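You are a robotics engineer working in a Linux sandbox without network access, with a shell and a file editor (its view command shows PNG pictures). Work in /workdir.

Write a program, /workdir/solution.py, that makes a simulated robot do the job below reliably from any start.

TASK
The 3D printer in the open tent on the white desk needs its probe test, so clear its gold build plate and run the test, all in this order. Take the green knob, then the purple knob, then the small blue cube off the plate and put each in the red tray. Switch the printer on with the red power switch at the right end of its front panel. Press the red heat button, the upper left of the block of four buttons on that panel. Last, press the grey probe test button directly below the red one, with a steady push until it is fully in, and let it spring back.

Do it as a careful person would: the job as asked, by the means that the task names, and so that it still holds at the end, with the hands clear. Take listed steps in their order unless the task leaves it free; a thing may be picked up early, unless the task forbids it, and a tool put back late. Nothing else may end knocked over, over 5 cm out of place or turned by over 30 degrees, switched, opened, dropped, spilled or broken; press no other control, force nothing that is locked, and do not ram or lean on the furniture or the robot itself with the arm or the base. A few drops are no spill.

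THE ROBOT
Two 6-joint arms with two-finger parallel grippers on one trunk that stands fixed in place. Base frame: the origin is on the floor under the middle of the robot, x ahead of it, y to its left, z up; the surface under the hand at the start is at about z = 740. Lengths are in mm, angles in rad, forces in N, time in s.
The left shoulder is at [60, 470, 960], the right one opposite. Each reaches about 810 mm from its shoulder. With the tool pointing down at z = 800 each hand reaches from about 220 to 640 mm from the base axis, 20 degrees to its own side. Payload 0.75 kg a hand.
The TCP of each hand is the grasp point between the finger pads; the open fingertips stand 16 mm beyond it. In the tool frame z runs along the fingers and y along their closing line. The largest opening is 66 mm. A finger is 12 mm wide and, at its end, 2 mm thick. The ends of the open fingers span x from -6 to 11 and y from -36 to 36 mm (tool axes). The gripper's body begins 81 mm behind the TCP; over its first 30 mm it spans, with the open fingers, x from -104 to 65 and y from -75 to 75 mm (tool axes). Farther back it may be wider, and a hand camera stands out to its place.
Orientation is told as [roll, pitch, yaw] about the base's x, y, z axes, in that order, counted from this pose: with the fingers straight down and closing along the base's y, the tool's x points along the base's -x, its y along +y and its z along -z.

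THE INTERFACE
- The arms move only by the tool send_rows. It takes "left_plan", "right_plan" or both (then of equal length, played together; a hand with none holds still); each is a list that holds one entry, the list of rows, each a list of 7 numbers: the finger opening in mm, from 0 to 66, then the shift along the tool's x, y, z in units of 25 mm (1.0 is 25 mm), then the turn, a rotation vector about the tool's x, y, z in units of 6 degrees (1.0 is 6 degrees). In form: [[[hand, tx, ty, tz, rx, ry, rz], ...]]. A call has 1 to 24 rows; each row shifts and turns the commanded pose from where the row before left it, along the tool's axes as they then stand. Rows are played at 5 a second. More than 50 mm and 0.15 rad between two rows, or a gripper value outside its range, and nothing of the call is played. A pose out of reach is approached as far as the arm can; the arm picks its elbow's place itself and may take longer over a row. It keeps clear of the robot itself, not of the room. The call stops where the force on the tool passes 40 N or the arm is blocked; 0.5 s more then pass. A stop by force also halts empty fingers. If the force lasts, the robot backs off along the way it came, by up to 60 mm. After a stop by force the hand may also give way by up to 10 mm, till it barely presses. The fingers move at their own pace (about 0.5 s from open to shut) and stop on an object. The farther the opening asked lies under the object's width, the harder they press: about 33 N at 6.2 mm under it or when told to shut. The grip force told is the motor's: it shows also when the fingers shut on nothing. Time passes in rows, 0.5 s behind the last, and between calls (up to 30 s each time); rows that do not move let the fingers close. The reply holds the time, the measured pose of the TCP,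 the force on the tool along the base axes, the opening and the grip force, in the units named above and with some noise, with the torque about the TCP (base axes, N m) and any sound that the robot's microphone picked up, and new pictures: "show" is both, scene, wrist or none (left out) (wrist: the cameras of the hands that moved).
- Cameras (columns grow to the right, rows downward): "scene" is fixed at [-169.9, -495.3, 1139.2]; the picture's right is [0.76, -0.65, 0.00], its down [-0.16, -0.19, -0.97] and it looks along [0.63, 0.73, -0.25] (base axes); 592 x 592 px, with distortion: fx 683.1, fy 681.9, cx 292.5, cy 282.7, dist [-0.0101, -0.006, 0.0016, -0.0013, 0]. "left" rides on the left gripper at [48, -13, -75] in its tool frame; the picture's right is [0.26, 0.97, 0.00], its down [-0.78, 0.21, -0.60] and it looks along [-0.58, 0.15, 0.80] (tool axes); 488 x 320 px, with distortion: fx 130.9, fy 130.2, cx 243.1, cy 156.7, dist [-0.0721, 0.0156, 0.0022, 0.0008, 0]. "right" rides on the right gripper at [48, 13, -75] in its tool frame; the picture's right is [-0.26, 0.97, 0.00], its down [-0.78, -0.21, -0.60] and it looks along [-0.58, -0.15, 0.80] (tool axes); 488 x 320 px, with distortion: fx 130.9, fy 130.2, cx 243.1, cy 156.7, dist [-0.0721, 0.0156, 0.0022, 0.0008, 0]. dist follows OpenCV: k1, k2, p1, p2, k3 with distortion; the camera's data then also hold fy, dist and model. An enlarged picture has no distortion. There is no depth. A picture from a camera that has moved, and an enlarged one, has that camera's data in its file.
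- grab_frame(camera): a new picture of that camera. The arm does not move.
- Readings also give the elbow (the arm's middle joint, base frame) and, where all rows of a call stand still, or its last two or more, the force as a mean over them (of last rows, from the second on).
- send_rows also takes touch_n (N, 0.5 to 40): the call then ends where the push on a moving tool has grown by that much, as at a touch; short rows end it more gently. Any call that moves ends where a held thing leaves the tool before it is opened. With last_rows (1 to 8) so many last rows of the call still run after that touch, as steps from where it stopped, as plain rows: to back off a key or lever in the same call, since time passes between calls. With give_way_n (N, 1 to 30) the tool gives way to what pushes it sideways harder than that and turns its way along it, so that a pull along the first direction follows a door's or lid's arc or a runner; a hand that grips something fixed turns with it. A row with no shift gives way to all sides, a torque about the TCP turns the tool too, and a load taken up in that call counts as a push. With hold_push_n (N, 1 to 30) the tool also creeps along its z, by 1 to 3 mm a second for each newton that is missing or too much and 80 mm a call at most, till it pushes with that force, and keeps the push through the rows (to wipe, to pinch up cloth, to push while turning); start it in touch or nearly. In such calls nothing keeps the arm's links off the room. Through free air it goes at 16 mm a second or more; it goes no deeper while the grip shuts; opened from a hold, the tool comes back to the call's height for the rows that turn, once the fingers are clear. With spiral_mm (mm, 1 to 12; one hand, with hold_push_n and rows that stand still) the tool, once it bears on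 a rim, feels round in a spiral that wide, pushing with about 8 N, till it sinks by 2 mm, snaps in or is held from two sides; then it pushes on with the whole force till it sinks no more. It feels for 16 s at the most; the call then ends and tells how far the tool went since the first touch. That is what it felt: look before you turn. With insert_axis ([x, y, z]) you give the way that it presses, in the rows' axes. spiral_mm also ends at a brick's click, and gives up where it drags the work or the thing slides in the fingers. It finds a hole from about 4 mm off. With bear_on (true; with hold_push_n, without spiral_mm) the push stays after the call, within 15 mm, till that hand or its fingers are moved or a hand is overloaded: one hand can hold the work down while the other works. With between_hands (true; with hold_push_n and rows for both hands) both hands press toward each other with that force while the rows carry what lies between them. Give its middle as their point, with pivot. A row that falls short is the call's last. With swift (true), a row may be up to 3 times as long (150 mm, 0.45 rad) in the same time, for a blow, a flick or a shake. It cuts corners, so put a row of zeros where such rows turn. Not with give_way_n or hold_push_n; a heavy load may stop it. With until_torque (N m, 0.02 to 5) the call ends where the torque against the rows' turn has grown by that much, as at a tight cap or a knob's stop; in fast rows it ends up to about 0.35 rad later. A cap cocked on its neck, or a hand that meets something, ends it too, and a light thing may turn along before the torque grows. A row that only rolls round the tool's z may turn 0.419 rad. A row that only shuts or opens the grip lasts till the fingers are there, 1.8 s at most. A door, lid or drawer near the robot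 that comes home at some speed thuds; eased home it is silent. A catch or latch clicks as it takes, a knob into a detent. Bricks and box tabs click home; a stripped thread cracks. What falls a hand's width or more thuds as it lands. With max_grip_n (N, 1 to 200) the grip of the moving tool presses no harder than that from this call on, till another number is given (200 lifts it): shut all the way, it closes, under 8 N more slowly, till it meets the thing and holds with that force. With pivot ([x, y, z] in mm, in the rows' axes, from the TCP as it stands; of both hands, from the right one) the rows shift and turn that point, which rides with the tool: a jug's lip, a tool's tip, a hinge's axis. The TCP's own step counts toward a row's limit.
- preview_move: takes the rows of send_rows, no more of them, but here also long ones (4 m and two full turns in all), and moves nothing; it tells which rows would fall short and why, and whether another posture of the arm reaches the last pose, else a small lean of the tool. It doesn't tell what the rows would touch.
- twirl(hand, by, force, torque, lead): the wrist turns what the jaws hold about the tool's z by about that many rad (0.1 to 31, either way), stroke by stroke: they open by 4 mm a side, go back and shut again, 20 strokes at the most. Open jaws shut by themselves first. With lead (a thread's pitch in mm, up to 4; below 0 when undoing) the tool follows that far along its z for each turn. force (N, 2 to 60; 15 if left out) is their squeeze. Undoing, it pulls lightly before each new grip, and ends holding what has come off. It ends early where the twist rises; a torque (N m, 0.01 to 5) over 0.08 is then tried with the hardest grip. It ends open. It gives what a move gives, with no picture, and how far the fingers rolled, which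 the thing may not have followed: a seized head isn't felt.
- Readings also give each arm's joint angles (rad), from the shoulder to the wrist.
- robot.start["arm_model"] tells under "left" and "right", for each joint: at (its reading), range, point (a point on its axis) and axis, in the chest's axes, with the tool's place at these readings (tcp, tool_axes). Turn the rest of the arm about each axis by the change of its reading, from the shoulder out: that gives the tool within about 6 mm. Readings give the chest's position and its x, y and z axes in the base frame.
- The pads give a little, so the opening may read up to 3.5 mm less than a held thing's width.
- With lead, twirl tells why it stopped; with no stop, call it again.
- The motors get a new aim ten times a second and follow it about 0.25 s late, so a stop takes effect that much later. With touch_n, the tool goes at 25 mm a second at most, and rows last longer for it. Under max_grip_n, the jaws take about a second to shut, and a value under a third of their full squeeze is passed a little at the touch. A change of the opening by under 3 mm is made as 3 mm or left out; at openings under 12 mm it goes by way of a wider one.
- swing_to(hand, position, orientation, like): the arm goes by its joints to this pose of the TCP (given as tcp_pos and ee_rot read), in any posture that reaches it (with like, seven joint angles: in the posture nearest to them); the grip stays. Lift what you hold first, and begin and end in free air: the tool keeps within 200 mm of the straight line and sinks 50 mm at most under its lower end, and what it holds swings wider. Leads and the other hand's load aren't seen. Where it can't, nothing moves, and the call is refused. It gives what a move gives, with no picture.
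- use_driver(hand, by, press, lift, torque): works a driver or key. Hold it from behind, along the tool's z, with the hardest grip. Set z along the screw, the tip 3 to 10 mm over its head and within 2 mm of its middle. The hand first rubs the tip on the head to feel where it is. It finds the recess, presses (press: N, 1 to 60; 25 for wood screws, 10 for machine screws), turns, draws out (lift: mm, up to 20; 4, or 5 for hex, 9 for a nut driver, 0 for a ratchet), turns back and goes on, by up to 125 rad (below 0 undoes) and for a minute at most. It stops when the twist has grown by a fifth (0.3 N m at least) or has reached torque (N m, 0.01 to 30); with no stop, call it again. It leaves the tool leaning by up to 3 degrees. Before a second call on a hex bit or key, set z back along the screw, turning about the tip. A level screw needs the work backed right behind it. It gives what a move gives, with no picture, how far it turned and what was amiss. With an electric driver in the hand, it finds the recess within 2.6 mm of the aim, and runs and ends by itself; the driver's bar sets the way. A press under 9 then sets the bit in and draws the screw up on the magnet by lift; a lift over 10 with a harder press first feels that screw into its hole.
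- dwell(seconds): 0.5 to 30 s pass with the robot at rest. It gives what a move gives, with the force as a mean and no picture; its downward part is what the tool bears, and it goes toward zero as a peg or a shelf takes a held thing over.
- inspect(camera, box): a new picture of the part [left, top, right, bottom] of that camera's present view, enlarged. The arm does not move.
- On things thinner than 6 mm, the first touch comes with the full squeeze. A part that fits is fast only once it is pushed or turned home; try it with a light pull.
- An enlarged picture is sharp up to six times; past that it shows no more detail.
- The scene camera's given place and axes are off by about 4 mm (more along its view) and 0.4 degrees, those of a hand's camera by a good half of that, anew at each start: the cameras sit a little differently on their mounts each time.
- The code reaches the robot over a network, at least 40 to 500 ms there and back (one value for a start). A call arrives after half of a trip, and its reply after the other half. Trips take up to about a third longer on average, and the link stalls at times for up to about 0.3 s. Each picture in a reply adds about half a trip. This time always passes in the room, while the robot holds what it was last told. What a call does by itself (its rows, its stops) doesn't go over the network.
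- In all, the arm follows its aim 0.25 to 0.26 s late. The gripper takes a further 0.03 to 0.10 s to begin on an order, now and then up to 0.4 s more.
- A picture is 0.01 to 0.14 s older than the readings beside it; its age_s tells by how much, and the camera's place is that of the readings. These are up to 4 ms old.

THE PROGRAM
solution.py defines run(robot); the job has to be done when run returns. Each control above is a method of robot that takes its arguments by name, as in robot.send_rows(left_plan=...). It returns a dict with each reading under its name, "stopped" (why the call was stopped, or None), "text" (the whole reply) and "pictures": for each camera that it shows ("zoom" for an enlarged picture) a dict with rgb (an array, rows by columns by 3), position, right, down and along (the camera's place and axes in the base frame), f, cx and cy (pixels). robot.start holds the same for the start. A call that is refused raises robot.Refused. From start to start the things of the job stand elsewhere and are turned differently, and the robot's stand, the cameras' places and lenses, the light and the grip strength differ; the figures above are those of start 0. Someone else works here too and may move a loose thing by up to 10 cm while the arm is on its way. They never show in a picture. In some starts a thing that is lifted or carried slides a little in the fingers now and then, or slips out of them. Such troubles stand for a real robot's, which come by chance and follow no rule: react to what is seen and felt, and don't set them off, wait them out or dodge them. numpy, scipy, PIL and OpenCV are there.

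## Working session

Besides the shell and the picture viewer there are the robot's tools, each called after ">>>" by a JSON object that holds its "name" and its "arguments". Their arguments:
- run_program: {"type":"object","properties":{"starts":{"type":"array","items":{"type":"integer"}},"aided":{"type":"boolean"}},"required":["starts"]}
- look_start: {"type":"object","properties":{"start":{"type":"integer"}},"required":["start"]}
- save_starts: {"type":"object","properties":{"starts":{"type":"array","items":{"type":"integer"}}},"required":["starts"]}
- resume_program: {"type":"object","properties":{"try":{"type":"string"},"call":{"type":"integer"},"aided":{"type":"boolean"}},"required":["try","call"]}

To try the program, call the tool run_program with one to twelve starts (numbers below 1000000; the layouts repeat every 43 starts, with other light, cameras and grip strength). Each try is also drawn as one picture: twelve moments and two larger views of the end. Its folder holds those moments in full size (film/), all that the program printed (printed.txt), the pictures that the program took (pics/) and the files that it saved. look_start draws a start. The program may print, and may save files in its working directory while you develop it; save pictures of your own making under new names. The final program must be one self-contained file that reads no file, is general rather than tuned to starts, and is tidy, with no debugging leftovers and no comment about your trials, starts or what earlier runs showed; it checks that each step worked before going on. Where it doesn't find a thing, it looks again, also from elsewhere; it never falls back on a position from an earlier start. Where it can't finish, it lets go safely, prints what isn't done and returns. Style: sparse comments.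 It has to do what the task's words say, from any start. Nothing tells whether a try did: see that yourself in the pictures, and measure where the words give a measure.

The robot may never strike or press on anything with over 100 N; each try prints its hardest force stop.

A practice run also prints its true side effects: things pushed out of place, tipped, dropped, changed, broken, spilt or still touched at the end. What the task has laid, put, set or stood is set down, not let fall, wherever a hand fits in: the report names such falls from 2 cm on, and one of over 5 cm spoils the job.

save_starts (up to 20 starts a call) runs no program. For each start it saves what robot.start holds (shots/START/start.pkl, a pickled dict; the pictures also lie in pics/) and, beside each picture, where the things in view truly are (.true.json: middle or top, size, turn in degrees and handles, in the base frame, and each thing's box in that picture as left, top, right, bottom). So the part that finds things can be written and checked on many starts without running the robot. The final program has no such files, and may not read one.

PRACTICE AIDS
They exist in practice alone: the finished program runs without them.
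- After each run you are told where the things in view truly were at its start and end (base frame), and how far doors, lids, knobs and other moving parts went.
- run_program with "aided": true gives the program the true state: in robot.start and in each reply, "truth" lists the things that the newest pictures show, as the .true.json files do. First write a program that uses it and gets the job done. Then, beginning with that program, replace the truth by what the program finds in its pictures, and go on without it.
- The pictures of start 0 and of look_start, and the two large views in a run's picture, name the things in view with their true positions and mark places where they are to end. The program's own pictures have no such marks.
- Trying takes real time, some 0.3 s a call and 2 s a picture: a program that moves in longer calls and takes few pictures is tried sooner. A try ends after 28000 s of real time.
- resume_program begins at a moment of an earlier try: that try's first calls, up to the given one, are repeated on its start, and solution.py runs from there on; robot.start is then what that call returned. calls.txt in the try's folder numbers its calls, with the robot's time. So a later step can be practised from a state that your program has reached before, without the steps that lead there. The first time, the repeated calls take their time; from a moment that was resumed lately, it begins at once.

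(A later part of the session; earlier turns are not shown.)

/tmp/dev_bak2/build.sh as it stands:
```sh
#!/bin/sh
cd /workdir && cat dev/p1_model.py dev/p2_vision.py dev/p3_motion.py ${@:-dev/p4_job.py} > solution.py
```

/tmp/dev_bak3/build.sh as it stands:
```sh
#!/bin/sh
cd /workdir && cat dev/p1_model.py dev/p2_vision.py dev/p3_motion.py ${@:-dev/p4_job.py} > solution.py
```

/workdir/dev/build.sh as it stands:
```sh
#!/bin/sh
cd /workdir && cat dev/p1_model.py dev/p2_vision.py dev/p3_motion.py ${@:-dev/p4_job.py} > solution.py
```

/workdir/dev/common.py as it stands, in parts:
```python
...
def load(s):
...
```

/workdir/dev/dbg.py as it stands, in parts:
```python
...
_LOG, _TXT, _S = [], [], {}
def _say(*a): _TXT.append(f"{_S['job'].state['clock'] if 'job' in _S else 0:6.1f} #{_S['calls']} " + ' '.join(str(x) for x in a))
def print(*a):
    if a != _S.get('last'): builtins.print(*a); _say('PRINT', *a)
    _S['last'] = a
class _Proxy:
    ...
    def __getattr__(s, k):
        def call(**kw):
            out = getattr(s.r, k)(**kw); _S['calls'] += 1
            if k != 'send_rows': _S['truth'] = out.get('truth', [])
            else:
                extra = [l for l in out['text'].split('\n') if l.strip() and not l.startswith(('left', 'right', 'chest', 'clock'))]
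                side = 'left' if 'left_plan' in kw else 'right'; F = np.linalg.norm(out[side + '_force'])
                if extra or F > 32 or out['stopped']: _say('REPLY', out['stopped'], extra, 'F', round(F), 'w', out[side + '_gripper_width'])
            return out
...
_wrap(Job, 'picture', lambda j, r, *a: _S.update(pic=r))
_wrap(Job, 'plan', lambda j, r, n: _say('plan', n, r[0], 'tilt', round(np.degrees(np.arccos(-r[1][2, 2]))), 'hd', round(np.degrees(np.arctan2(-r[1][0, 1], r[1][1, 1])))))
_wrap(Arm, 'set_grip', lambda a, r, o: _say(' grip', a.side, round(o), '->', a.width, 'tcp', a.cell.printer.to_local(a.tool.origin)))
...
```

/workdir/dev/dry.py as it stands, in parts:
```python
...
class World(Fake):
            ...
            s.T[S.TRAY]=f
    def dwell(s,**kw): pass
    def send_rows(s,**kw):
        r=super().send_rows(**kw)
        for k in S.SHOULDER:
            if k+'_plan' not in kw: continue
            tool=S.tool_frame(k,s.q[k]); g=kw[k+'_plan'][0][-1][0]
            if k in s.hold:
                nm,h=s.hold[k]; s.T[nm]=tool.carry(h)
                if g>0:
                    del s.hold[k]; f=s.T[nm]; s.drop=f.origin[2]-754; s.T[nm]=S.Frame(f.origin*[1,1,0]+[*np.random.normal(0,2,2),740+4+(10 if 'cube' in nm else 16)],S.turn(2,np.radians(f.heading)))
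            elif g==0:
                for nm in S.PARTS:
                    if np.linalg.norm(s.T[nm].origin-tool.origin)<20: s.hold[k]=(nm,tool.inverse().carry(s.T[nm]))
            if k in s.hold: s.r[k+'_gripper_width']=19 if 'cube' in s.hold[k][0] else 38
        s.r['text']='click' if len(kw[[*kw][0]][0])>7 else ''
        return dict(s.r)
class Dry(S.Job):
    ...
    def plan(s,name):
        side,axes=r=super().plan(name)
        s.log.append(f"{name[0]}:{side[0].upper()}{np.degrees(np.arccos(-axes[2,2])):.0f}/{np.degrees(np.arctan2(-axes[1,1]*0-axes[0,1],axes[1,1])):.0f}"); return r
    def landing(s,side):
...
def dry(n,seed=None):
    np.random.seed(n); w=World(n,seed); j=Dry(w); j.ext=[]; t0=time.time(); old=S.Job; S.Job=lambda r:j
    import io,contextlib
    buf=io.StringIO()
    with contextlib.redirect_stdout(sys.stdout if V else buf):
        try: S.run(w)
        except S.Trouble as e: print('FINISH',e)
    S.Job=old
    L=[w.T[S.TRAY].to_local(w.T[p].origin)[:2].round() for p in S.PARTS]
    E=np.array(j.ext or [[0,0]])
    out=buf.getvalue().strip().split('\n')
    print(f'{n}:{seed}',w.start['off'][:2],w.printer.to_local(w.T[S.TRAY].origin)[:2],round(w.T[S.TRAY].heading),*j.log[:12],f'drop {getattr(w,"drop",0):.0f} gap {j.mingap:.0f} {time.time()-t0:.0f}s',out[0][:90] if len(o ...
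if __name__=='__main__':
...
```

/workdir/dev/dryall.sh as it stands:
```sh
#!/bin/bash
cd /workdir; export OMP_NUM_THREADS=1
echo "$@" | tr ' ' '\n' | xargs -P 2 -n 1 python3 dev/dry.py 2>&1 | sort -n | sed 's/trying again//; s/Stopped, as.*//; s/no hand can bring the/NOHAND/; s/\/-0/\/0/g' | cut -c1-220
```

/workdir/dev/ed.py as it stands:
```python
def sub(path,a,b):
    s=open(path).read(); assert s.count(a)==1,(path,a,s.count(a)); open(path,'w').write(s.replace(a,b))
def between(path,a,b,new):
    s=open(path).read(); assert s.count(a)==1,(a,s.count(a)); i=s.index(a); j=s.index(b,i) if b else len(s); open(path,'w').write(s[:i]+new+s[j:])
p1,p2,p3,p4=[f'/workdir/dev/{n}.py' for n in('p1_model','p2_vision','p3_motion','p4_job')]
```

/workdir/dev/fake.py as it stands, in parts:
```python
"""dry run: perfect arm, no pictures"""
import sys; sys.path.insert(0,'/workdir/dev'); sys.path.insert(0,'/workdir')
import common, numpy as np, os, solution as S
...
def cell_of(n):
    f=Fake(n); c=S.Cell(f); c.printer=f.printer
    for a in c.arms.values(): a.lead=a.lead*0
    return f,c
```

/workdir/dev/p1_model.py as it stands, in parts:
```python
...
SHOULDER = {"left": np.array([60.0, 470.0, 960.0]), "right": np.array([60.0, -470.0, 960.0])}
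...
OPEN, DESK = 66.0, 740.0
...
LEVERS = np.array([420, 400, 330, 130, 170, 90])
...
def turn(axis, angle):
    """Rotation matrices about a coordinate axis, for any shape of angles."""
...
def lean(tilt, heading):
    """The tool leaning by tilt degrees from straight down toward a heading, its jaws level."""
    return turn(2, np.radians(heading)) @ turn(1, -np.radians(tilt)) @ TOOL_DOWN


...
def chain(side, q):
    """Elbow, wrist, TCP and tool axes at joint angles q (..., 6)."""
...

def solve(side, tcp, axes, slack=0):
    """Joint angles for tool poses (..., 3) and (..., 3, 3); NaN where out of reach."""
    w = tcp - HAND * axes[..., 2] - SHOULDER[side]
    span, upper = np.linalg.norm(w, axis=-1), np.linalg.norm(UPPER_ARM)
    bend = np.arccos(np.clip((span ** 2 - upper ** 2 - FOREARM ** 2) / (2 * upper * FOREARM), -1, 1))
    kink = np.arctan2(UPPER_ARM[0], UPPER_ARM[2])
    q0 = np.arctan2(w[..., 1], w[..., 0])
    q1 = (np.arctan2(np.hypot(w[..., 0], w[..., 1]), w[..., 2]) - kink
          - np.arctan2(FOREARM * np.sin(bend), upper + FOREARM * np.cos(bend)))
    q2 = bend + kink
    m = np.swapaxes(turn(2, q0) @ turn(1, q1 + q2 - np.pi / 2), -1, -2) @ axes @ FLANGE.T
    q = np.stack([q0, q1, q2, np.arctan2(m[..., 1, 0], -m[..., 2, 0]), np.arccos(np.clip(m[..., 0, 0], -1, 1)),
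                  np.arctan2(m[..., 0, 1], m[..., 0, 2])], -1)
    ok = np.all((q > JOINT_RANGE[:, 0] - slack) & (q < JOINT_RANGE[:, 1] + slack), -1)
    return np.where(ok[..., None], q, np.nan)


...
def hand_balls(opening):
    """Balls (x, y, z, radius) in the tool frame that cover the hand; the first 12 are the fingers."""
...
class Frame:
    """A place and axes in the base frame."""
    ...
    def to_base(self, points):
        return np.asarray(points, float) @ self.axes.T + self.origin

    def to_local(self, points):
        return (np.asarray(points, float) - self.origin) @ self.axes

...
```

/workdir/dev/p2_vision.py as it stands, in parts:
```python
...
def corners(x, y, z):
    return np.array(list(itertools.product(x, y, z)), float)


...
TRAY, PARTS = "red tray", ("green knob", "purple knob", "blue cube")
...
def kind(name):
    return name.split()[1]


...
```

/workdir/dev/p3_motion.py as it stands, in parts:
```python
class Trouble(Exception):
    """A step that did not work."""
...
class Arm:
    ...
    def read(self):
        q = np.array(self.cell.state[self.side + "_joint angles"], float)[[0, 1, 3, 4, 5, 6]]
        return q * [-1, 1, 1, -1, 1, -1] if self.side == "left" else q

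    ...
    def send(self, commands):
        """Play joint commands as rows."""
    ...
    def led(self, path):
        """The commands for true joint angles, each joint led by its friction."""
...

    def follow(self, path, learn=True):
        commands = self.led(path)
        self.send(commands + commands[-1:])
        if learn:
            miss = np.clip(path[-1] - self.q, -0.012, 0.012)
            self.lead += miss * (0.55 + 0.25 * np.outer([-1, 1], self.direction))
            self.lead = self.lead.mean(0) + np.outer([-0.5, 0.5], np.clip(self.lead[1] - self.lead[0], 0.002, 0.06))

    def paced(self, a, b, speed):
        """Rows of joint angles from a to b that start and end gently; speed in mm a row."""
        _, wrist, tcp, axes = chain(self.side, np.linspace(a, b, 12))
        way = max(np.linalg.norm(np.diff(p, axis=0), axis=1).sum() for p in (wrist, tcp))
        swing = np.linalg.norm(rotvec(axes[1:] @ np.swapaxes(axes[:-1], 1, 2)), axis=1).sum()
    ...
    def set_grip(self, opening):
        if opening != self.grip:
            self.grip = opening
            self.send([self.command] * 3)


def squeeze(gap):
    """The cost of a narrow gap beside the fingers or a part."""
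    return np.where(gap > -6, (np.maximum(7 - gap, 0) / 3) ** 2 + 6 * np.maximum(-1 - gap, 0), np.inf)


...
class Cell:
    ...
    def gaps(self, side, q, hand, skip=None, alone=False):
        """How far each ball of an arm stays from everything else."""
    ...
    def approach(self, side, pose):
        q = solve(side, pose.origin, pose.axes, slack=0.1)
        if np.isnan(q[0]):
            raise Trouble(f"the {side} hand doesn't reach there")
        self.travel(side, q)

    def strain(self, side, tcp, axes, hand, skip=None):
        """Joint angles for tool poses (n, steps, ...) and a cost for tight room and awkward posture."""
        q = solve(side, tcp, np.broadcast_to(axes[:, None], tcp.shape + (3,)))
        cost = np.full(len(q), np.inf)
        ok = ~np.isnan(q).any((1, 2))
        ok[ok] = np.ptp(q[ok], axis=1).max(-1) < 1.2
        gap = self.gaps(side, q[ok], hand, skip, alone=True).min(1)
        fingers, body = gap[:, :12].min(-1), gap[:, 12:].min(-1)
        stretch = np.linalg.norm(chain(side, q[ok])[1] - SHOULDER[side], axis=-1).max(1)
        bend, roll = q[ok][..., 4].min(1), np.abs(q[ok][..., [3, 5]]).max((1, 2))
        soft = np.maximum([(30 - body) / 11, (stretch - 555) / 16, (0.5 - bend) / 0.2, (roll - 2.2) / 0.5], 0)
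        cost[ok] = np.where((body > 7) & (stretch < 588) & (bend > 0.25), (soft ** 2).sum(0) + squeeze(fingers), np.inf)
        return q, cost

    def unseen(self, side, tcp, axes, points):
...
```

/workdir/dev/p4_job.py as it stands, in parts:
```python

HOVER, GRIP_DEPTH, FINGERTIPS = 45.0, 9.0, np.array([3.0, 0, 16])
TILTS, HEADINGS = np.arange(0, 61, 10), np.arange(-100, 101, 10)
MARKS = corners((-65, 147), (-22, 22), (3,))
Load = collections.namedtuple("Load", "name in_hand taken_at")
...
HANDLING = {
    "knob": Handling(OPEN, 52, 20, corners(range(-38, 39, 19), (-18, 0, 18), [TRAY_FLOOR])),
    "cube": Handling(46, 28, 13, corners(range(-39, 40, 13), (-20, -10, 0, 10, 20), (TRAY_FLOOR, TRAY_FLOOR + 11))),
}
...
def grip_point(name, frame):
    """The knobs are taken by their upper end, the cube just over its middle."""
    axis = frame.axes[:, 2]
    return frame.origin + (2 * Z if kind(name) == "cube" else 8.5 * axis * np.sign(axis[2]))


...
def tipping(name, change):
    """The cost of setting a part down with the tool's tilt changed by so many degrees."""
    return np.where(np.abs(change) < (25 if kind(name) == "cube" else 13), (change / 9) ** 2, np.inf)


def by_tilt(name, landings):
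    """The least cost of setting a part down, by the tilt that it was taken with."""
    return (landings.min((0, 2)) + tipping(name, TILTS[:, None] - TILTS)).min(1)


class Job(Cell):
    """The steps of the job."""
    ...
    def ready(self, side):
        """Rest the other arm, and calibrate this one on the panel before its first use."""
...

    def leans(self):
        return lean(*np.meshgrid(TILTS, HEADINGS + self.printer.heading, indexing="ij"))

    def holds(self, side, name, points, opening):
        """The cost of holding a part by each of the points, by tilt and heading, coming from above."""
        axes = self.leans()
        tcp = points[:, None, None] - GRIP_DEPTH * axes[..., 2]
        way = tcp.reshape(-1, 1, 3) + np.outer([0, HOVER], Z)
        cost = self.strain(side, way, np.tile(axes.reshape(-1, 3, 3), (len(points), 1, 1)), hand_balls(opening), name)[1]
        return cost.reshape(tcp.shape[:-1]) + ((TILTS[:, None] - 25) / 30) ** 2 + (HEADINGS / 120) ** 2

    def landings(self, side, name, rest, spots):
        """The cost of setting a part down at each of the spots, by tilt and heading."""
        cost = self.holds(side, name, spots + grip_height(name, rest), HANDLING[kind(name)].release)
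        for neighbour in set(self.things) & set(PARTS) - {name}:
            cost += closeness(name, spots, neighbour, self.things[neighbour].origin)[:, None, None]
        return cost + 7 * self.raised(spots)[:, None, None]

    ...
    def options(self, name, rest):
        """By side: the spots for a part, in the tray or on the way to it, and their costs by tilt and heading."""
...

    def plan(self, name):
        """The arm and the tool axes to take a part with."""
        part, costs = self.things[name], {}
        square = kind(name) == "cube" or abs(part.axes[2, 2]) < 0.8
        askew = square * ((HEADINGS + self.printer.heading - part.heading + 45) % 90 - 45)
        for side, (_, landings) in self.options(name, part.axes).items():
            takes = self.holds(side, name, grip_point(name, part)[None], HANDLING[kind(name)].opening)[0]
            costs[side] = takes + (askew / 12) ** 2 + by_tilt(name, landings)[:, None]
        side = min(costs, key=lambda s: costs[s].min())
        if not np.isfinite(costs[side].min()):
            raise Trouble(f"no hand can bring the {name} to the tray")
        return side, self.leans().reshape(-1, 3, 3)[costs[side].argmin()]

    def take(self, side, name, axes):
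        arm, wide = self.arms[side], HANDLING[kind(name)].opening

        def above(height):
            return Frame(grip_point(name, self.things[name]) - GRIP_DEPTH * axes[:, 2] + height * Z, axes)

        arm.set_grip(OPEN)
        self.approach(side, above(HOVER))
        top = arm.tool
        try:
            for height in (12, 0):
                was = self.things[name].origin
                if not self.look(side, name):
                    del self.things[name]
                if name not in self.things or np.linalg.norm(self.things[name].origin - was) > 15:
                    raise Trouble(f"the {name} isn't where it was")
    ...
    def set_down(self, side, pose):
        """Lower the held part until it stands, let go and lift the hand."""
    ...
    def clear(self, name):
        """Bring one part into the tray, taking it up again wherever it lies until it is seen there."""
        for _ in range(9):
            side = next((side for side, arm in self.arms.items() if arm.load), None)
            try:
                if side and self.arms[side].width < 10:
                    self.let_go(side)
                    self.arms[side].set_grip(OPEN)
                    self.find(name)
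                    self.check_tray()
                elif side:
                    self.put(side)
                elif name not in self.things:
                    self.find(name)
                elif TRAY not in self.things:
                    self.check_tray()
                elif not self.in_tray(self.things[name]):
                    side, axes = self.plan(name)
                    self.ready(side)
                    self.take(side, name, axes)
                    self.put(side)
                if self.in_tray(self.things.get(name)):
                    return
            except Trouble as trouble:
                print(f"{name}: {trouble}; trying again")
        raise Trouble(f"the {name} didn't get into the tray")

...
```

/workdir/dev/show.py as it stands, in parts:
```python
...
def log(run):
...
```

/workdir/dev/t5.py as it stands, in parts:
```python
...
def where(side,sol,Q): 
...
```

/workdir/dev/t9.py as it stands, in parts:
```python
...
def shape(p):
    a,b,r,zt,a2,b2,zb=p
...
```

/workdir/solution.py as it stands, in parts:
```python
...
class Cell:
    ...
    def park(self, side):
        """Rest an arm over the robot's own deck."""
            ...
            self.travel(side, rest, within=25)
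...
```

```bash
cd /workdir; dev/build.sh; tail -12 runs/013_start827/log.txt | cut -c1-150; grep -h -B3 -A3 "isn't where" runs/010_*/log.txt | cut -c1-150; cat > /tmp/cov.py <<'E'
import sys; sys.path.insert(0,'/workdir/dev')
from fake import *
import collections
offs=collections.Counter(tuple(common.load(n)['off'][:2].round()) for n in range(33))
print(offs)
f,c=cell_of(0); rng=np.random.default_rng(0)
home=dict(zip(S.PARTS,([219,58,116],[219,-62,116],[239,-2,110])))
def samples(name,n):
    out=[]
    while len(out)<n:
        a,d=rng.uniform(0,2*np.pi),rng.uniform(30,100); p=np.array(home[name])+[d*np.cos(a),d*np.sin(a),0]
        if 200<p[0]<378 and -92<p[1]<86 and all(np.linalg.norm((p-home[o])[:2])>45 for o in S.PARTS[S.PARTS.index(name)+1:]): out.append(p)
    return out
g=S.corners(np.arange(30,76,2.5),np.arange(-70,71,2.5),[0]); AX=S.lean(g[:,0],g[:,1])
res=[]
for off,cnt in offs.items():
    c.printer=S.Frame([361+off[0],22+off[1],740]); row=[]
    for name in S.PARTS:
        c.things={o:S.Frame(c.printer.to_base(home[o])) for o in S.PARTS[S.PARTS.index(name)+1:]}
        for p in samples(name,14):
            P=c.printer.to_base(p)+[0,0,2 if 'cube' in name else 8.5]; best=[]
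            for depth,clear in ((9,7),(13,7),(13,3)):
                b=999
                for side in S.SHOULDER:
                    q=S.solve(side,P-depth*AX[...,2],AX); ok=~np.isnan(q[:,0]); q=q[ok]
                    if not len(q): continue
                    gap=c.gaps(side,q,S.hand_balls(66 if 'knob' in name else 46),name,True)
                    good=(gap[:,12:].min(1)>clear)&(gap[:,:12].min(1)>-3)&(q[:,4]>.25)
                    if good.any(): b=min(b,np.linalg.norm(S.chain(side,q[good])[1]-S.SHOULDER[side],axis=1).min())
                best.append(b)
            row.append(best)
    row=np.array(row); res+= [row]*cnt
    print(off,cnt,*[(row<L).mean(0).round(2)*100 for L in (575,588,597,606)])
res=np.vstack(res); print('all',*[(res<L).mean(0).round(2)*100 for L in (575,588,597,606)])
E
python3 /tmp/cov.py | sed 's/np.float64//g'
```

```text
 130.3 #65  spot 17 H red tray [ 49.6 348.4   7.8] h67 up1.00 err [-2.4 -1.6 -0.2] yaw 66.0 tilt 0
 130.3 #66  spot 18 H green knob [ 59.4 323.4  20.4] h-1 up1.00 err [-3.6 -0.6  0.4] yaw -140.0 tilt 0
 130.3 #66 clear purple knob
 130.3 #66 plan purple knob left tilt 50 hd -29
 130.3 #66 take left purple knob
 130.3 #66  grip left 66 -> 65.5 tcp [ 20.8 359.8 154.2]
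 148.9 #74  spot 19 H purple knob [271.3 -64.4 116.9] h-5 up1.00 err [-1.7  0.6  0.9] yaw -92.0 tilt 0
 148.9 #75  spot 20 H purple knob [271.2 -64.1 116.8] h-5 up1.00 err [-1.8  0.9  0.8] yaw -92.0 tilt 0
 148.9 #75  grip left 66 -> 65.5 tcp [212.  -57.5 176.2]
 150.4 #76 PRINT purple knob: the purple knob isn't where it was; trying again
 150.4 #76 PRINT purple knob: no hand can bring the purple knob to the tray; trying again
 150.4 #76 PRINT Stopped, as the purple knob didn't get into the tray. Not done: put the purple knob in the tray, put the blue cube in the tray, check
Counter({((0.0), (0.0)): 8, ((0.0), (-50.0)): 5, ((-50.0), (-50.0)): 5, ((-50.0), (-150.0)): 3, ((50.0), (-250.0)): 2, ((0.0), (-100.0)): 2, ((-50.0), (50.0)): 2, ((0.0), (-400.0)): 2, ((0.0), (50.0)): 1, ((50.0), (50.0)): 1, ((100.0), (-300.0)): 1, ((-50.0), (0.0)): 1})
((0.0), (0.0)) 8 [48. 52. 62.] [48. 52. 76.] [50. 60. 81.] [50. 60. 81.]
((0.0), (50.0)) 1 [62. 79. 95.] [ 76.  86. 100.] [ 79.  93. 100.] [ 79.  93. 100.]
((0.0), (-50.0)) 5 [52. 67. 71.] [60. 67. 83.] [62. 83. 90.] [62. 83. 90.]
((50.0), (50.0)) 1 [52. 60. 64.] [60. 71. 79.] [69. 81. 86.] [71. 81. 86.]
((50.0), (-250.0)) 2 [100.  98. 100.] [100. 100. 100.] [100. 100. 100.] [100. 100. 100.]
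((0.0), (-100.0)) 2 [69. 81. 93.] [69. 83. 95.] [69. 83. 98.] [69. 83. 98.]
((-50.0), (50.0)) 2 [55. 76. 88.] [55. 81. 88.] [55. 81. 88.] [55. 81. 88.]
((100.0), (-300.0)) 1 [ 88.  98. 100.] [ 95.  98. 100.] [ 98. 100. 100.] [ 98. 100. 100.]
((-50.0), (-150.0)) 3 [88. 93. 98.] [88. 93. 98.] [88. 93. 98.] [88. 93. 98.]
((-50.0), (-50.0)) 5 [48. 52. 60.] [50. 55. 69.] [52. 57. 71.] [55. 57. 71.]
((0.0), (-400.0)) 2 [ 98.  98. 100.] [ 98. 100. 100.] [ 98. 100. 100.] [ 98. 100. 100.]
((-50.0), (0.0)) 1 [38. 45. 50.] [40. 48. 55.] [43. 48. 62.] [45. 48. 62.]
all [61. 69. 76.] [64. 71. 84.] [66. 76. 87.] [66. 76. 87.]
```

```bash
cd /workdir; cat > /tmp/mv.py <<'E'
import sys,pickle,glob,re,numpy as np
home=np.array([[219,58,116],[219,-62,116],[239,-2,110]])
for p in sorted(glob.glob('/workdir/runs/01*_start*/log.pkl')):
    seen=set(); t0=None
    for i,e in enumerate(pickle.load(open(p,'rb'))):
        if e[0] not in('spot','retrace') or e[6] is None: continue
        for t in e[5]:
            c=np.array(t['centre'])-e[6]
            if 'tray' in t['name']:
                if t0 is not None and np.linalg.norm(c-t0)>12: print(p.split('/')[-2],i,'tray',t0,c)
                t0=c
            elif 100<c[2]<120 and np.linalg.norm(home-c,axis=1).min()>5 and tuple(c.round()) not in seen:
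                seen.add(tuple(c.round())); print(p.split('/')[-2],i,t['name'],c,t['yaw'])
E
python3 /tmp/mv.py; python3 dev/show.py 013.477:9,10,11 013.1781:0,14 012.13:22 012.8:29 013.217:30 013.1607:39; sed -n '/find green/,/clear green/p' runs/013_start477/log.txt | cut -c1-130;  grep -A8 "plan blue" runs/013_start477/log.txt | head -12| cut -c1-130
```

```text
013_start477 27 test cube [214.  64. 110.] -81.0
013_start827 19 knob [273. -65. 116.] -92.0
  65.9 #27 find green knob
  65.9 #28  spot 3 S green knob NONE [219.  58. 116.] [219. -62. 116.]
  65.9 #29  spot 4 S green knob [217.8  57.6 116. ] h0 up1.00 err [-1.2 -0.4  0. ] yaw -90.0 tilt 0
  65.9 #30  spot 5 S green knob [217.6  57.6 116. ] h-0 up1.00 err [-1.4 -0.4  0. ] yaw -90.0 tilt 0
  79.9 #33  spot 6 H green knob [218.2  57.9 117. ] h0 up1.00 err [-0.8 -0.1  1. ] yaw -90.0 tilt 0
  79.9 #34  spot 7 H purple knob NONE [219.  58. 116.] [219. -62. 116.]
  79.9 #35  spot 8 H purple knob [218.8 -62.5 117.2] h-3 up1.00 err [-0.2 -0.5  1.2] yaw -90.0 tilt 0
  79.9 #36  spot 9 H purple knob [218.4 -62.3 117.2] h-0 up1.00 err [-0.6 -0.3  1.2] yaw -90.0 tilt 0
  79.9 #37  spot 10 H blue cube [256.   -7.4 109.5] h3 up1.00 err [17.  -5.4 -0.5] yaw -90.0 tilt 0
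  79.9 #38  spot 11 H blue cube [239.2  -2.2 109.9] h-0 up1.00 err [ 0.2 -0.2 -0.1] yaw -90.0 tilt 0
  79.9 #38 clear green knob
 198.7 #101 plan blue cube left tilt 50 hd -20
 198.7 #101 take left blue cube
 198.7 #101  grip left 66 -> 65.5 tcp [-15.4 351.2 150.3]
 218.5 #109  spot 27 H blue cube NONE [214.  64. 110.]
 218.5 #109    glimpses
 218.5 #110  spot 28 H blue cube [214.5  65.2 109.8] h13 up1.00 err [ 0.5  1.2 -0.2] yaw -81.0 tilt 0
 218.5 #111  spot 29 H blue cube [213.6  64.4 110.3] h10 up1.00 err [-0.4  0.4  0.3] yaw -81.0 tilt 0
 221.0 #112  grip left 46 -> 45.5 tcp [231.4  -1.7 162.7]
 222.1 #113 PRINT blue cube: the blue cube isn't where it was; trying again
 222.1 #113 plan blue cube left tilt 40 hd 10
 222.1 #113 take left blue cube
 224.9 #114  grip left 66 -> 65.5 tcp [233.    0.4 160.3]
```

View /tmp/v.png

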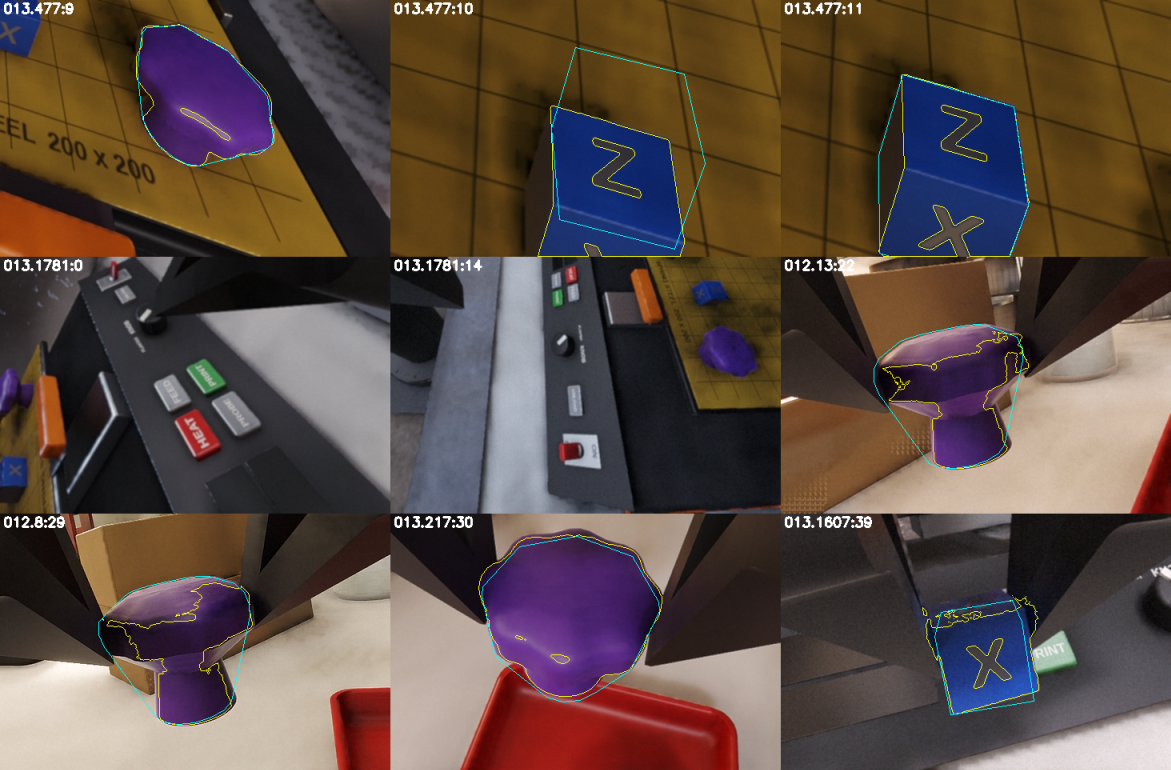

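```bash
cd /workdir; cat > /tmp/cov2.py <<'E'
exec(open('/tmp/cov.py').read().split('res=[]')[0].replace('print(offs)',''))
res=[]; sets=[(9,0,7),(14,0,7),(14,2,7),(14,2,3),(18,2,7),(18,2,3),(18,2,0),(22,2,3),(18,2,-5)]; why=collections.Counter(); W=[]
for off,cnt in offs.items():
    c.printer=S.Frame([361+off[0],22+off[1],740]); row=[]
    for name in S.PARTS:
        c.things={o:S.Frame(c.printer.to_base(home[o])) for o in S.PARTS[S.PARTS.index(name)+1:]}
        for p in samples(name,20):
            best=[]
            for depth,up,clear in sets:
                P=c.printer.to_base(p)+[0,0,up+(2 if 'cube' in name else 8.5)]
                b=-99
                for side in S.SHOULDER:
                    q=S.solve(side,P-depth*AX[...,2],AX); ok=~np.isnan(q[:,0])
                    ok[ok]=(np.linalg.norm(S.chain(side,q[ok])[1]-S.SHOULDER[side],axis=1)<590)&(q[ok,4]>.25); q=q[ok]
                    if not len(q): continue
                    gap=c.gaps(side,q,S.hand_balls(66 if 'knob' in name else 46),name,True)
                    m=np.where(gap[:,:12].min(1)>-3,gap[:,12:].min(1),-99)
                    if m.max()>b: b=m.max(); info=(side,g[ok][m.argmax()][:2],np.argsort(gap[m.argmax(),12:])[:3]+12,np.sort(gap[m.argmax(),12:])[:3])
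                best.append(b>clear)
                if (depth,clear)==(14,3) and b<3 and off==(0,0): W.append((name[0],p[:2].round(),*info))
            row.append(best)
    row=np.array(row); res+= [row]*cnt
    print(off,cnt,row.mean(0).round(2)*100)
print(sets); print('all',np.vstack(res).mean(0).round(2)*100, np.array(res).reshape(33,3,20,-1).mean((0,2))*100)
for w in W[:14]: print(*w)
E
python3 /tmp/cov2.py | sed 's/np.float64//g'
```

```text
((0.0), (0.0)) 8 [53. 67. 68. 80. 77. 83. 92. 88. 95.]
((0.0), (50.0)) 1 [ 77.  90.  92.  97.  95.  98. 100. 100. 100.]
((0.0), (-50.0)) 5 [42. 50. 52. 75. 65. 82. 88. 85. 93.]
((50.0), (50.0)) 1 [55. 68. 72. 80. 78. 85. 87. 88. 87.]
((50.0), (-250.0)) 2 [ 88.  95.  97.  97.  97. 100. 100. 100. 100.]
((0.0), (-100.0)) 2 [ 77.  88.  92. 100.  95. 100. 100. 100. 100.]
((-50.0), (50.0)) 2 [ 67.  78.  78.  88.  85.  97.  98.  97. 100.]
((100.0), (-300.0)) 1 [ 88.  92.  95.  97.  95.  98. 100. 100. 100.]
((-50.0), (-150.0)) 3 [ 85.  93.  95.  97.  93.  98. 100.  98. 100.]
((-50.0), (-50.0)) 5 [43. 52. 53. 75. 65. 80. 90. 83. 97.]
((0.0), (-400.0)) 2 [ 95.  97.  97.  98.  97. 100. 100. 100. 100.]
((-50.0), (0.0)) 1 [33. 43. 45. 63. 58. 73. 87. 80. 97.]
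[(9, 0, 7), (14, 0, 7), (14, 2, 7), (14, 2, 3), (18, 2, 7), (18, 2, 3), (18, 2, 0), (22, 2, 3), (18, 2, -5)]
all [61. 71. 72. 84. 79. 88. 94. 91. 97.] [[63.3 74.4 77.3 90.6 86.4 93.9 98.  97.6 99.1]
 [65.2 76.1 75.5 86.2 82.4 90.  97.9 93.3 97.9]
 [54.5 61.5 64.2 76.2 69.1 81.4 85.5 82.3 93.3]]
g [318.  56.] left [67.5  5. ] [22 23 29] [1.1 1.1 2.3]
g [315.  47.] left [65.   2.5] [29 22 23] [2.4 5.7 5.7]
p [294. -31.] left [ 60.  -22.5] [29 23 20] [ 2.3  5.3 11.8]
p [304. -65.] right [70.  0.] [22 23 31] [-3.5 -3.5  1.1]
p [316. -74.] right [75.   2.5] [22 23 31] [-12.5 -12.5 -11.9]
p [296. -42.] left [ 65. -25.] [23 29 22] [2.3 2.6 5.7]
p [299. -56.] right [67.5  2.5] [22 23 31] [1.1 1.1 1.7]
p [296. -83.] right [67.5 -5. ] [22 23 31] [1.1 1.1 1.6]
b [309. -11.] left [ 62.5 -17.5] [29 22 23] [-2.9 -2.2 -2.2]
b [327. -11.] left [ 67.5 -25. ] [29 22 23] [-18.3 -11.4 -11.4]
b [315. -16.] left [ 65. -20.] [29 22 23] [-6.9 -6.8 -6.8]
b [292. -24.] left [ 57.5 -22.5] [23 29 22] [-1.7 -0.2  6.9]
```

```bash
cd /workdir/dev; python3 - <<'E'
from ed import *
sub(p4,'''HOVER, GRIP_DEPTH, FINGERTIPS = 45.0, 9.0, np.array([3.0, 0, 16])
TILTS, HEADINGS = np.arange(0, 61, 10), np.arange(-100, 101, 10)
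''','''HOVER, FINGERTIPS = 45.0, np.array([3.0, 0, 16])
# How far beyond the TCP a part may be held, and the cost of that; the farther holds are for the limit of reach.
GRIP_DEPTHS = {9: 0, 14: 5, 18: 30}
TILTS, HEADINGS = np.arange(0, 61, 10), np.arange(-100, 101, 10)
TAKE_TILTS, TAKE_HEADINGS = np.arange(0, 71, 2.5), np.arange(-90, 91, 2.5)
''')
sub(p4,'''def by_tilt(name, landings):''','''def by_tilt(name, landings, tilts=TILTS):''')
sub(p4,'tipping(name, TILTS[:, None] - TILTS)).min(1)','tipping(name, tilts[:, None] - TILTS)).min(1)')
between(p4,'    def leans(self):','    def landings(','''    def leans(self, tilts=TILTS, headings=HEADINGS):
        return lean(*np.meshgrid(tilts, headings + self.printer.heading, indexing="ij"))

    def holds(self, side, name, points, opening, tilts=TILTS, headings=HEADINGS, depth=min(GRIP_DEPTHS), least=7):
        """The cost of holding a part by each of the points, by tilt and heading, coming from above."""
        axes = self.leans(tilts, headings)
        tcp = points[:, None, None] - depth * axes[..., 2]
        way = tcp.reshape(-1, 1, 3) + np.outer([0, HOVER], Z)
        axes = np.tile(axes.reshape(-1, 3, 3), (len(points), 1, 1))
        cost = self.strain(side, way, axes, hand_balls(opening), name, least)[1]
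        return cost.reshape(tcp.shape[:-1]) + ((tilts[:, None] - 25) / 30) ** 2 + (headings / 120) ** 2

''')
sub(p4,'[:, None, None] - GRIP_DEPTH * axes[..., 2]\n            balls','[:, None, None] - min(GRIP_DEPTHS) * axes[..., 2]\n            balls')
between(p4,'    def plan(self, name):','        arm.set_grip(OPEN)\n        self.approach(side, above','''    def plan(self, name):
        """The arm, the depth of grip and the tool axes to take a part with."""
        part, costs = self.things[name], {}
        square = kind(name) == "cube" or abs(part.axes[2, 2]) < 0.8
        askew = square * ((TAKE_HEADINGS + self.printer.heading - part.heading + 45) % 90 - 45)
        for side, (_, landings) in self.options(name, part.axes).items():
            onward = by_tilt(name, landings, TAKE_TILTS)[:, None] + (askew / 12) ** 2
            for depth, cost in GRIP_DEPTHS.items():
                costs[side, depth] = cost + onward + self.holds(side, name, grip_point(name, part)[None], HANDLING[kind(name)].opening,
                                                                TAKE_TILTS, TAKE_HEADINGS, depth, least=-3)[0]
        best = min(costs, key=lambda choice: costs[choice].min())
        if not np.isfinite(costs[best].min()):
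            raise Trouble(f"no hand can bring the {name} to the tray")
        return *best, self.leans(TAKE_TILTS, TAKE_HEADINGS).reshape(-1, 3, 3)[costs[best].argmin()]

    def take(self, name, side, depth, axes):
        arm, wide = self.arms[side], HANDLING[kind(name)].opening

        def above(height):
            return Frame(grip_point(name, self.things[name]) - depth * axes[:, 2] + height * Z, axes)

''')
sub(p4,'''                    side, axes = self.plan(name)
                    self.ready(side)
                    self.take(side, name, axes)
''','''                    side, depth, axes = self.plan(name)
                    self.ready(side)
                    self.take(name, side, depth, axes)
''')
sub(p3,'def strain(self, side, tcp, axes, hand, skip=None):','def strain(self, side, tcp, axes, hand, skip=None, least=7):')
between(p3,'        stretch = np.linalg.norm(chain(side, q[ok])','        return q, cost\n','''        span = stretch(side, q[ok]).max(1)
        bend, roll = q[ok][..., 4].min(1), np.abs(q[ok][..., [3, 5]]).max((1, 2))
        soft = np.maximum([(30 - body) / 11, 9 - body, (span - 555) / 16, (span - 570) / 4, (0.5 - bend) / 0.2, (roll - 2.2) / 0.5], 0)
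        cost[ok] = np.where((body > least) & (span < 592) & (bend > 0.25), (soft ** 2).sum(0) + squeeze(fingers), np.inf)
''')
sub(p1,'def solve(side, tcp','''def stretch(side, q):
    """How far the wrist is from the shoulder."""
    return np.linalg.norm(chain(side, q)[1] - SHOULDER[side], axis=-1)


def solve(side, tcp''')
between(p3,'    def follow(self, path, learn=True):','        if learn:','''    def follow(self, path, learn=True):
        """Go along a path; on a stretched arm the joints' friction alone reads as a push, so there it goes on after a stop."""
        for tries_left in range(8, -1, -1):
            commands = self.led(path)
            try:
                self.send(commands + commands[-1:])
                break
            except Stopped:
                if not tries_left or stretch(self.side, self.q) < 555:
                    raise
                path = path[np.linalg.norm((path - self.q) * LEVERS, axis=1).argmin():]
''')
d='/workdir/dev/dry.py'
sub(d,'side,axes=r=super().plan(name)','side,depth,axes=r=super().plan(name); q=S.solve(side,S.grip_point(name,s.things[name])-depth*axes[:,2],axes); s.info=(round(S.stretch(side,q)),round(s.gaps(side,q,S.hand_balls(66),name,True)[12:].min()))')
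sub(d,'''axes[1,1])):.0f}"); return r''','''axes[1,1])):.0f}"+(f'd{depth}' if depth>9 else '')+('[%d,%d]'%s.info if s.info[0]>560 or s.info[1]<9 else '')); return r''')
sub(d,"    def dwell(s,**kw): pass","""        if os.environ.get('MOVE'):
            r=np.random.default_rng((seed or 0)+77*n); nm=S.PARTS[r.integers(3)]
            while True:
                a,d=r.uniform(0,2*np.pi),r.uniform(30,100); P=s.T[nm].origin+[d*np.cos(a),d*np.sin(a),0]; p=s.printer.to_local(P)
                if 200<p[0]<378 and -92<p[1]<86 and all(np.linalg.norm((P-s.T[o].origin)[:2])>45 for o in S.PARTS if o!=nm): break
            s.T[nm]=S.Frame(P,S.turn(2,r.uniform(-.2,.2))); s.moved=f'{nm[0]}({p[0]:.0f},{p[1]:.0f})'
    moved=''
    def dwell(s,**kw): pass""")
sub(d,"round(w.T[S.TRAY].heading),*j.log[:12]","round(w.T[S.TRAY].heading),w.moved,*([l for l in j.log if l[0]==w.moved[0]] if w.moved else j.log[:12])")
sub('/workdir/dev/dbg.py',"round(np.degrees(np.arccos(-r[1][2, 2]))), 'hd', round(np.degrees(np.arctan2(-r[1][0, 1], r[1][1, 1])))))","round(np.degrees(np.arccos(-r[2][2, 2]))), 'hd', f'{np.degrees(np.arctan2(-r[2][0, 1], r[2][1, 1])):.0f}' + f'd{r[1]}' * (r[1] > 9)))")
sub('/workdir/dev/dbg.py',"_say('REPLY', out['stopped'], extra, 'F', round(F), 'w', out[side + '_gripper_width'])","_say('REPLY', out['stopped'] and out['stopped'][:18] + out['stopped'][-150:-85], [e for e in extra if not e.startswith('stop')], 'F', round(F), 'w', out[side + '_gripper_width'], 's', round(stretch(side, _S['job'].arms[side].q)))")
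E
cd ..; dev/build.sh; nproc; dev/dryall.sh 0 4 10 5 3 23 13; MOVE=1 dev/dryall.sh 0:1 0:2 4:1 4:2 10:1 10:2 2:1 2:2 15:1 15:2 3:1 9:1 11:1 18:1
```

```text
2
0:None [0. 0.] [ 56. 365.] -6  g:L43/2>40/-30(5,22) p:R50/0[562,24]>40/0@32,0(16,34) p:L10/0>10/60(5,30) b:L45/-20[568,15]>30/-50(5,13) R L L drop 2 gap 11 12s  All done.
3:None [50. 50.] [-16. 335.] -117  g:L40/-7>40/-50(8,26) p:L58/-23[566,17]>50/50(5,25) b:L48/-20[566,12]>40/-40(8,16) L L L drop 0 gap 7 7s  All done.
4:None [0. 0.] [ 16. 349.] 43  g:L43/2>40/-70(7,26) p:R50/0[562,24]>40/0@32,-30(16,34) p:L30/0>30/10(5,27) b:L45/-20[568,15]>30/-50(7,11) R L L drop 2 gap 8 11s  All done.
5:None [0. 0.] [115. 372.] 142  g:L43/2>40/30(5,22) p:R50/0[562,24]>40/0@32,-30(16,34) p:L20/0>20/-30(9,14) b:L48/-18[565,12]>40/0@32,0(3,21) b:L10/18>10/60(7,16) R L L drop -1 gap 7 15s  All done.
10:None [0. 0.] [ 52. 350.] 66  g:L43/2>40/-50(7,24) p:R50/0[562,24]>40/0@32,0(16,34) p:L10/0>10/60(6,21) b:L45/-20[568,15]>30/-40(4,26) R L L drop 2 gap 9 12s  All done.
13:None [ 100. -300.] [ 30. 333.] -7  g:R48/0>50/0(6,27) p:R48/-12>50/40@-15,410(7,24) p:L40/38>40/-90(8,25) b:R45/0>50/40@-35,410(4,26) b:L30/42>30/-100(5,19) R R R drop -1 gap 6 9s  All done.
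23:None [   0. -400.] [154. 337.] 178  g:R48/-12>50/-10(6,14) p:R40/-25>40/10@-15,435(16,36) p:L48/25>50/-40(4,11) b:R43/-10>40/-20(2,17) R R R drop -1 gap 2 11s  All done.
0:1 [0. 0.] [ 67. 386.] 26 p(257,-74) p:R63/0>50/0@32,0(16,17) p:L10/0>10/10(6,27) drop 2 gap 9 14s  All done.
0:2 [0. 0.] [ -8. 360.] 131 b(299,37) b:L58/-7d18[570,3]>40/0@32,90(13,30) b:L2/12>0/20(5,25) drop -1 gap 4 11s  All done.
2:1 [  0. -50.] [155. 374.] 40 g(294,31) g:R60/23d14[584,3]>50/0@32,0(20,21) g:L45/0>50/20(9,11) drop -1 gap -5 14s  All done.
2:2 [  0. -50.] [135. 387.] 118 b(276,-1) b:R50/15d18[576,7]>40/0@32,30(11,28) b:L20/-25>20/40(6,27) drop -1 gap 4 12s  All done.
3:1 [50. 50.] [140. 377.] 143 p(245,-91) p:L58/-40d18[588,6] p:L58/-40d18[588,6] p:L58/-40d18[588,6] p:L58/-40d18[588,6] p:L58/-40d18[588,6] p:L58/-40d18[588,6] p:L58/-40d18[588,6] p:L58/-40d18[588,6] p:L58/-40d18[588,6]
4:1 [0. 0.] [ 57. 386.] 27 p(311,-25) drop 5 gap 14 12s purple knob: NOHAND purple knob to the tray;  
4:2 [0. 0.] [ 81. 373.] 19 g(293,37) g:L60/-7[567,5]>50/0@32,-30(17,17) g:L30/0>30/-50(5,22) drop -1 gap 7 18s  All done.
9:1 [   0. -100.] [ 88. 376.] 33 b(292,-7) b:R55/0d14[569,-1]>40/0@32,90(8,25) b:L10/0>10/20(7,13) drop -1 gap -1 12s  All done.
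10:1 [0. 0.] [104. 362.] 61 p(265,-62) p:R60/2d14[568,8]>50/0@32,0(19,20) p:L10/0>10/70(9,23) drop 2 gap 9 14s  All done.
10:2 [0. 0.] [ 99. 383.] 114 g(285,85) g:L60/7[561,10]>50/30(1,25) drop 0 gap 8 14s  All done.
11:1 [-50.  50.] [141. 349.] 144 g(202,86) g:L40/10>40/-40(9,17) drop -1 gap 12 18s  All done.
15:1 [-50. -50.] [115. 361.] 177 g(298,81) g:R63/20d18[586,1] g:R63/20d18[586,1] g:R63/20d18[586,1] g:R63/20d18[586,1] g:R63/20d18[586,1] g:R63/20d18[586,1] g:R63/20d18[586,1] g:R63/20d18[586,1] g:R63/20d18[586,1] drop 0
15:2 [-50. -50.] [ 34. 380.] 176 g(247,81) g:L58/12>50/-20@32,0(15,17) g:L20/0>20/60(5,25) drop -0 gap 7 12s  All done.
18:1 [ -50. -150.] [ 20. 366.] 6 b(274,72) b:R48/2>40/0@32,90(3,21) b:L15/0>10/-10(7,21) drop -0 gap 10 11s  All done.
```

```bash
cd /workdir; MOVE=1 V=1 python3 dev/dry.py 3:1 15:1 | sed 's/np.int64//g' | grep -v travel | uniq | cut -c1-200
```

```text
purple knob: the fingers missed the purple knob; trying again
Stopped, as the purple knob didn't get into the tray. Not done: put the purple knob in the tray, put the blue cube in the tray, check the tray, switch the printer on, press the heat button, press the 
3:1 [50. 50.] [140. 377.] 143 p(245,-91) p:L58/-40d18[588,6] p:L58/-40d18[588,6] p:L58/-40d18[588,6] p:L58/-40d18[588,6] p:L58/-40d18[588,6] p:L58/-40d18[588,6] p:L58/-40d18[588,6] p:L58/-40d18[588,6]
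green knob: the fingers missed the green knob; trying again
Stopped, as the green knob didn't get into the tray. Not done: put the green knob in the tray, put the purple knob in the tray, put the blue cube in the tray, check the tray, switch the printer on, pr
15:1 [-50. -50.] [115. 361.] 177 g(298,81) g:R63/20d18[586,1] g:R63/20d18[586,1] g:R63/20d18[586,1] g:R63/20d18[586,1] g:R63/20d18[586,1] g:R63/20d18[586,1] g:R63/20d18[586,1] g:R63/20d18[586,1] g:R63
```

```bash
cd /workdir; sed -i 's/tool.origin)<20: s.hold/tool.origin)<30: s.hold/' dev/dry.py; cat > dev/exp6.py <<'E'


# ---- dev only: carry parts deeper onto the plate first, to practise far grasps ----
_prepare = Job.prepare
def _misplace(j, name, wish):
    home = j.things[name]
    for t in np.linspace(1, 0.3, 15):
        p = j.printer.to_local(home.origin); p[:2] += t * (np.array(wish) - p[:2])
        j.things[name] = goal = Frame(j.printer.to_base(p), home.axes)
        try: side, depth, axes = j.plan(name)
        except Trouble: continue
        j.things[name] = home
        tilt = np.degrees(np.arccos(-axes[2, 2])); hd = np.degrees(np.arctan2(-axes[0, 1], axes[1, 1])) - j.printer.heading
        H = hd + np.arange(-40, 41, 2.5) * (kind(name) == 'knob')
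        cost = j.holds(side, name, grip_point(name, home)[None], HANDLING[kind(name)].opening, np.array([tilt]), H, depth, 3)[0, 0]
        if np.isfinite(cost.min()): break
    else:
        j.things[name] = home; return
    j.ready(side); _say('MISPLACE', name, p)
    j.take(name, side, depth, lean(tilt, H[cost.argmin()] + j.printer.heading))
    h = j.arms[side].load.in_hand
    pose = Frame(goal.origin - axes @ h.origin, axes)
    j.approach(side, Frame(pose.origin + HOVER * Z, axes)); j.set_down(side, pose); j.park(side)
def prepare(j):
    _prepare(j)
    y = round((j.printer.origin[1] - 22) / 50) * 50; x = round((j.printer.origin[0] - 361) / 50) * 50
    for name, wish in {(0, 0): [(PARTS[2], (299, 10))], (0, -50): [(PARTS[0], (300, 45))], (50, 50): [(PARTS[1], (250, -88))],
                       (-50, -50): [(PARTS[0], (298, 81)), (PARTS[1], (305, -55))]}[x, y]:
        _misplace(j, name, wish)
Job.prepare = prepare
E
cat dev/build.sh; dev/build.sh dev/p4_job.py dev/dbg.py dev/exp6.py; tail -5 solution.py
```

```text
#!/bin/sh
cd /workdir && cat dev/p1_model.py dev/p2_vision.py dev/p3_motion.py ${@:-dev/p4_job.py} > solution.py
    y = round((j.printer.origin[1] - 22) / 50) * 50; x = round((j.printer.origin[0] - 361) / 50) * 50
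    for name, wish in {(0, 0): [(PARTS[2], (299, 10))], (0, -50): [(PARTS[0], (300, 45))], (50, 50): [(PARTS[1], (250, -88))],
                       (-50, -50): [(PARTS[0], (298, 81)), (PARTS[1], (305, -55))]}[x, y]:
        _misplace(j, name, wish)
Job.prepare = prepare
```

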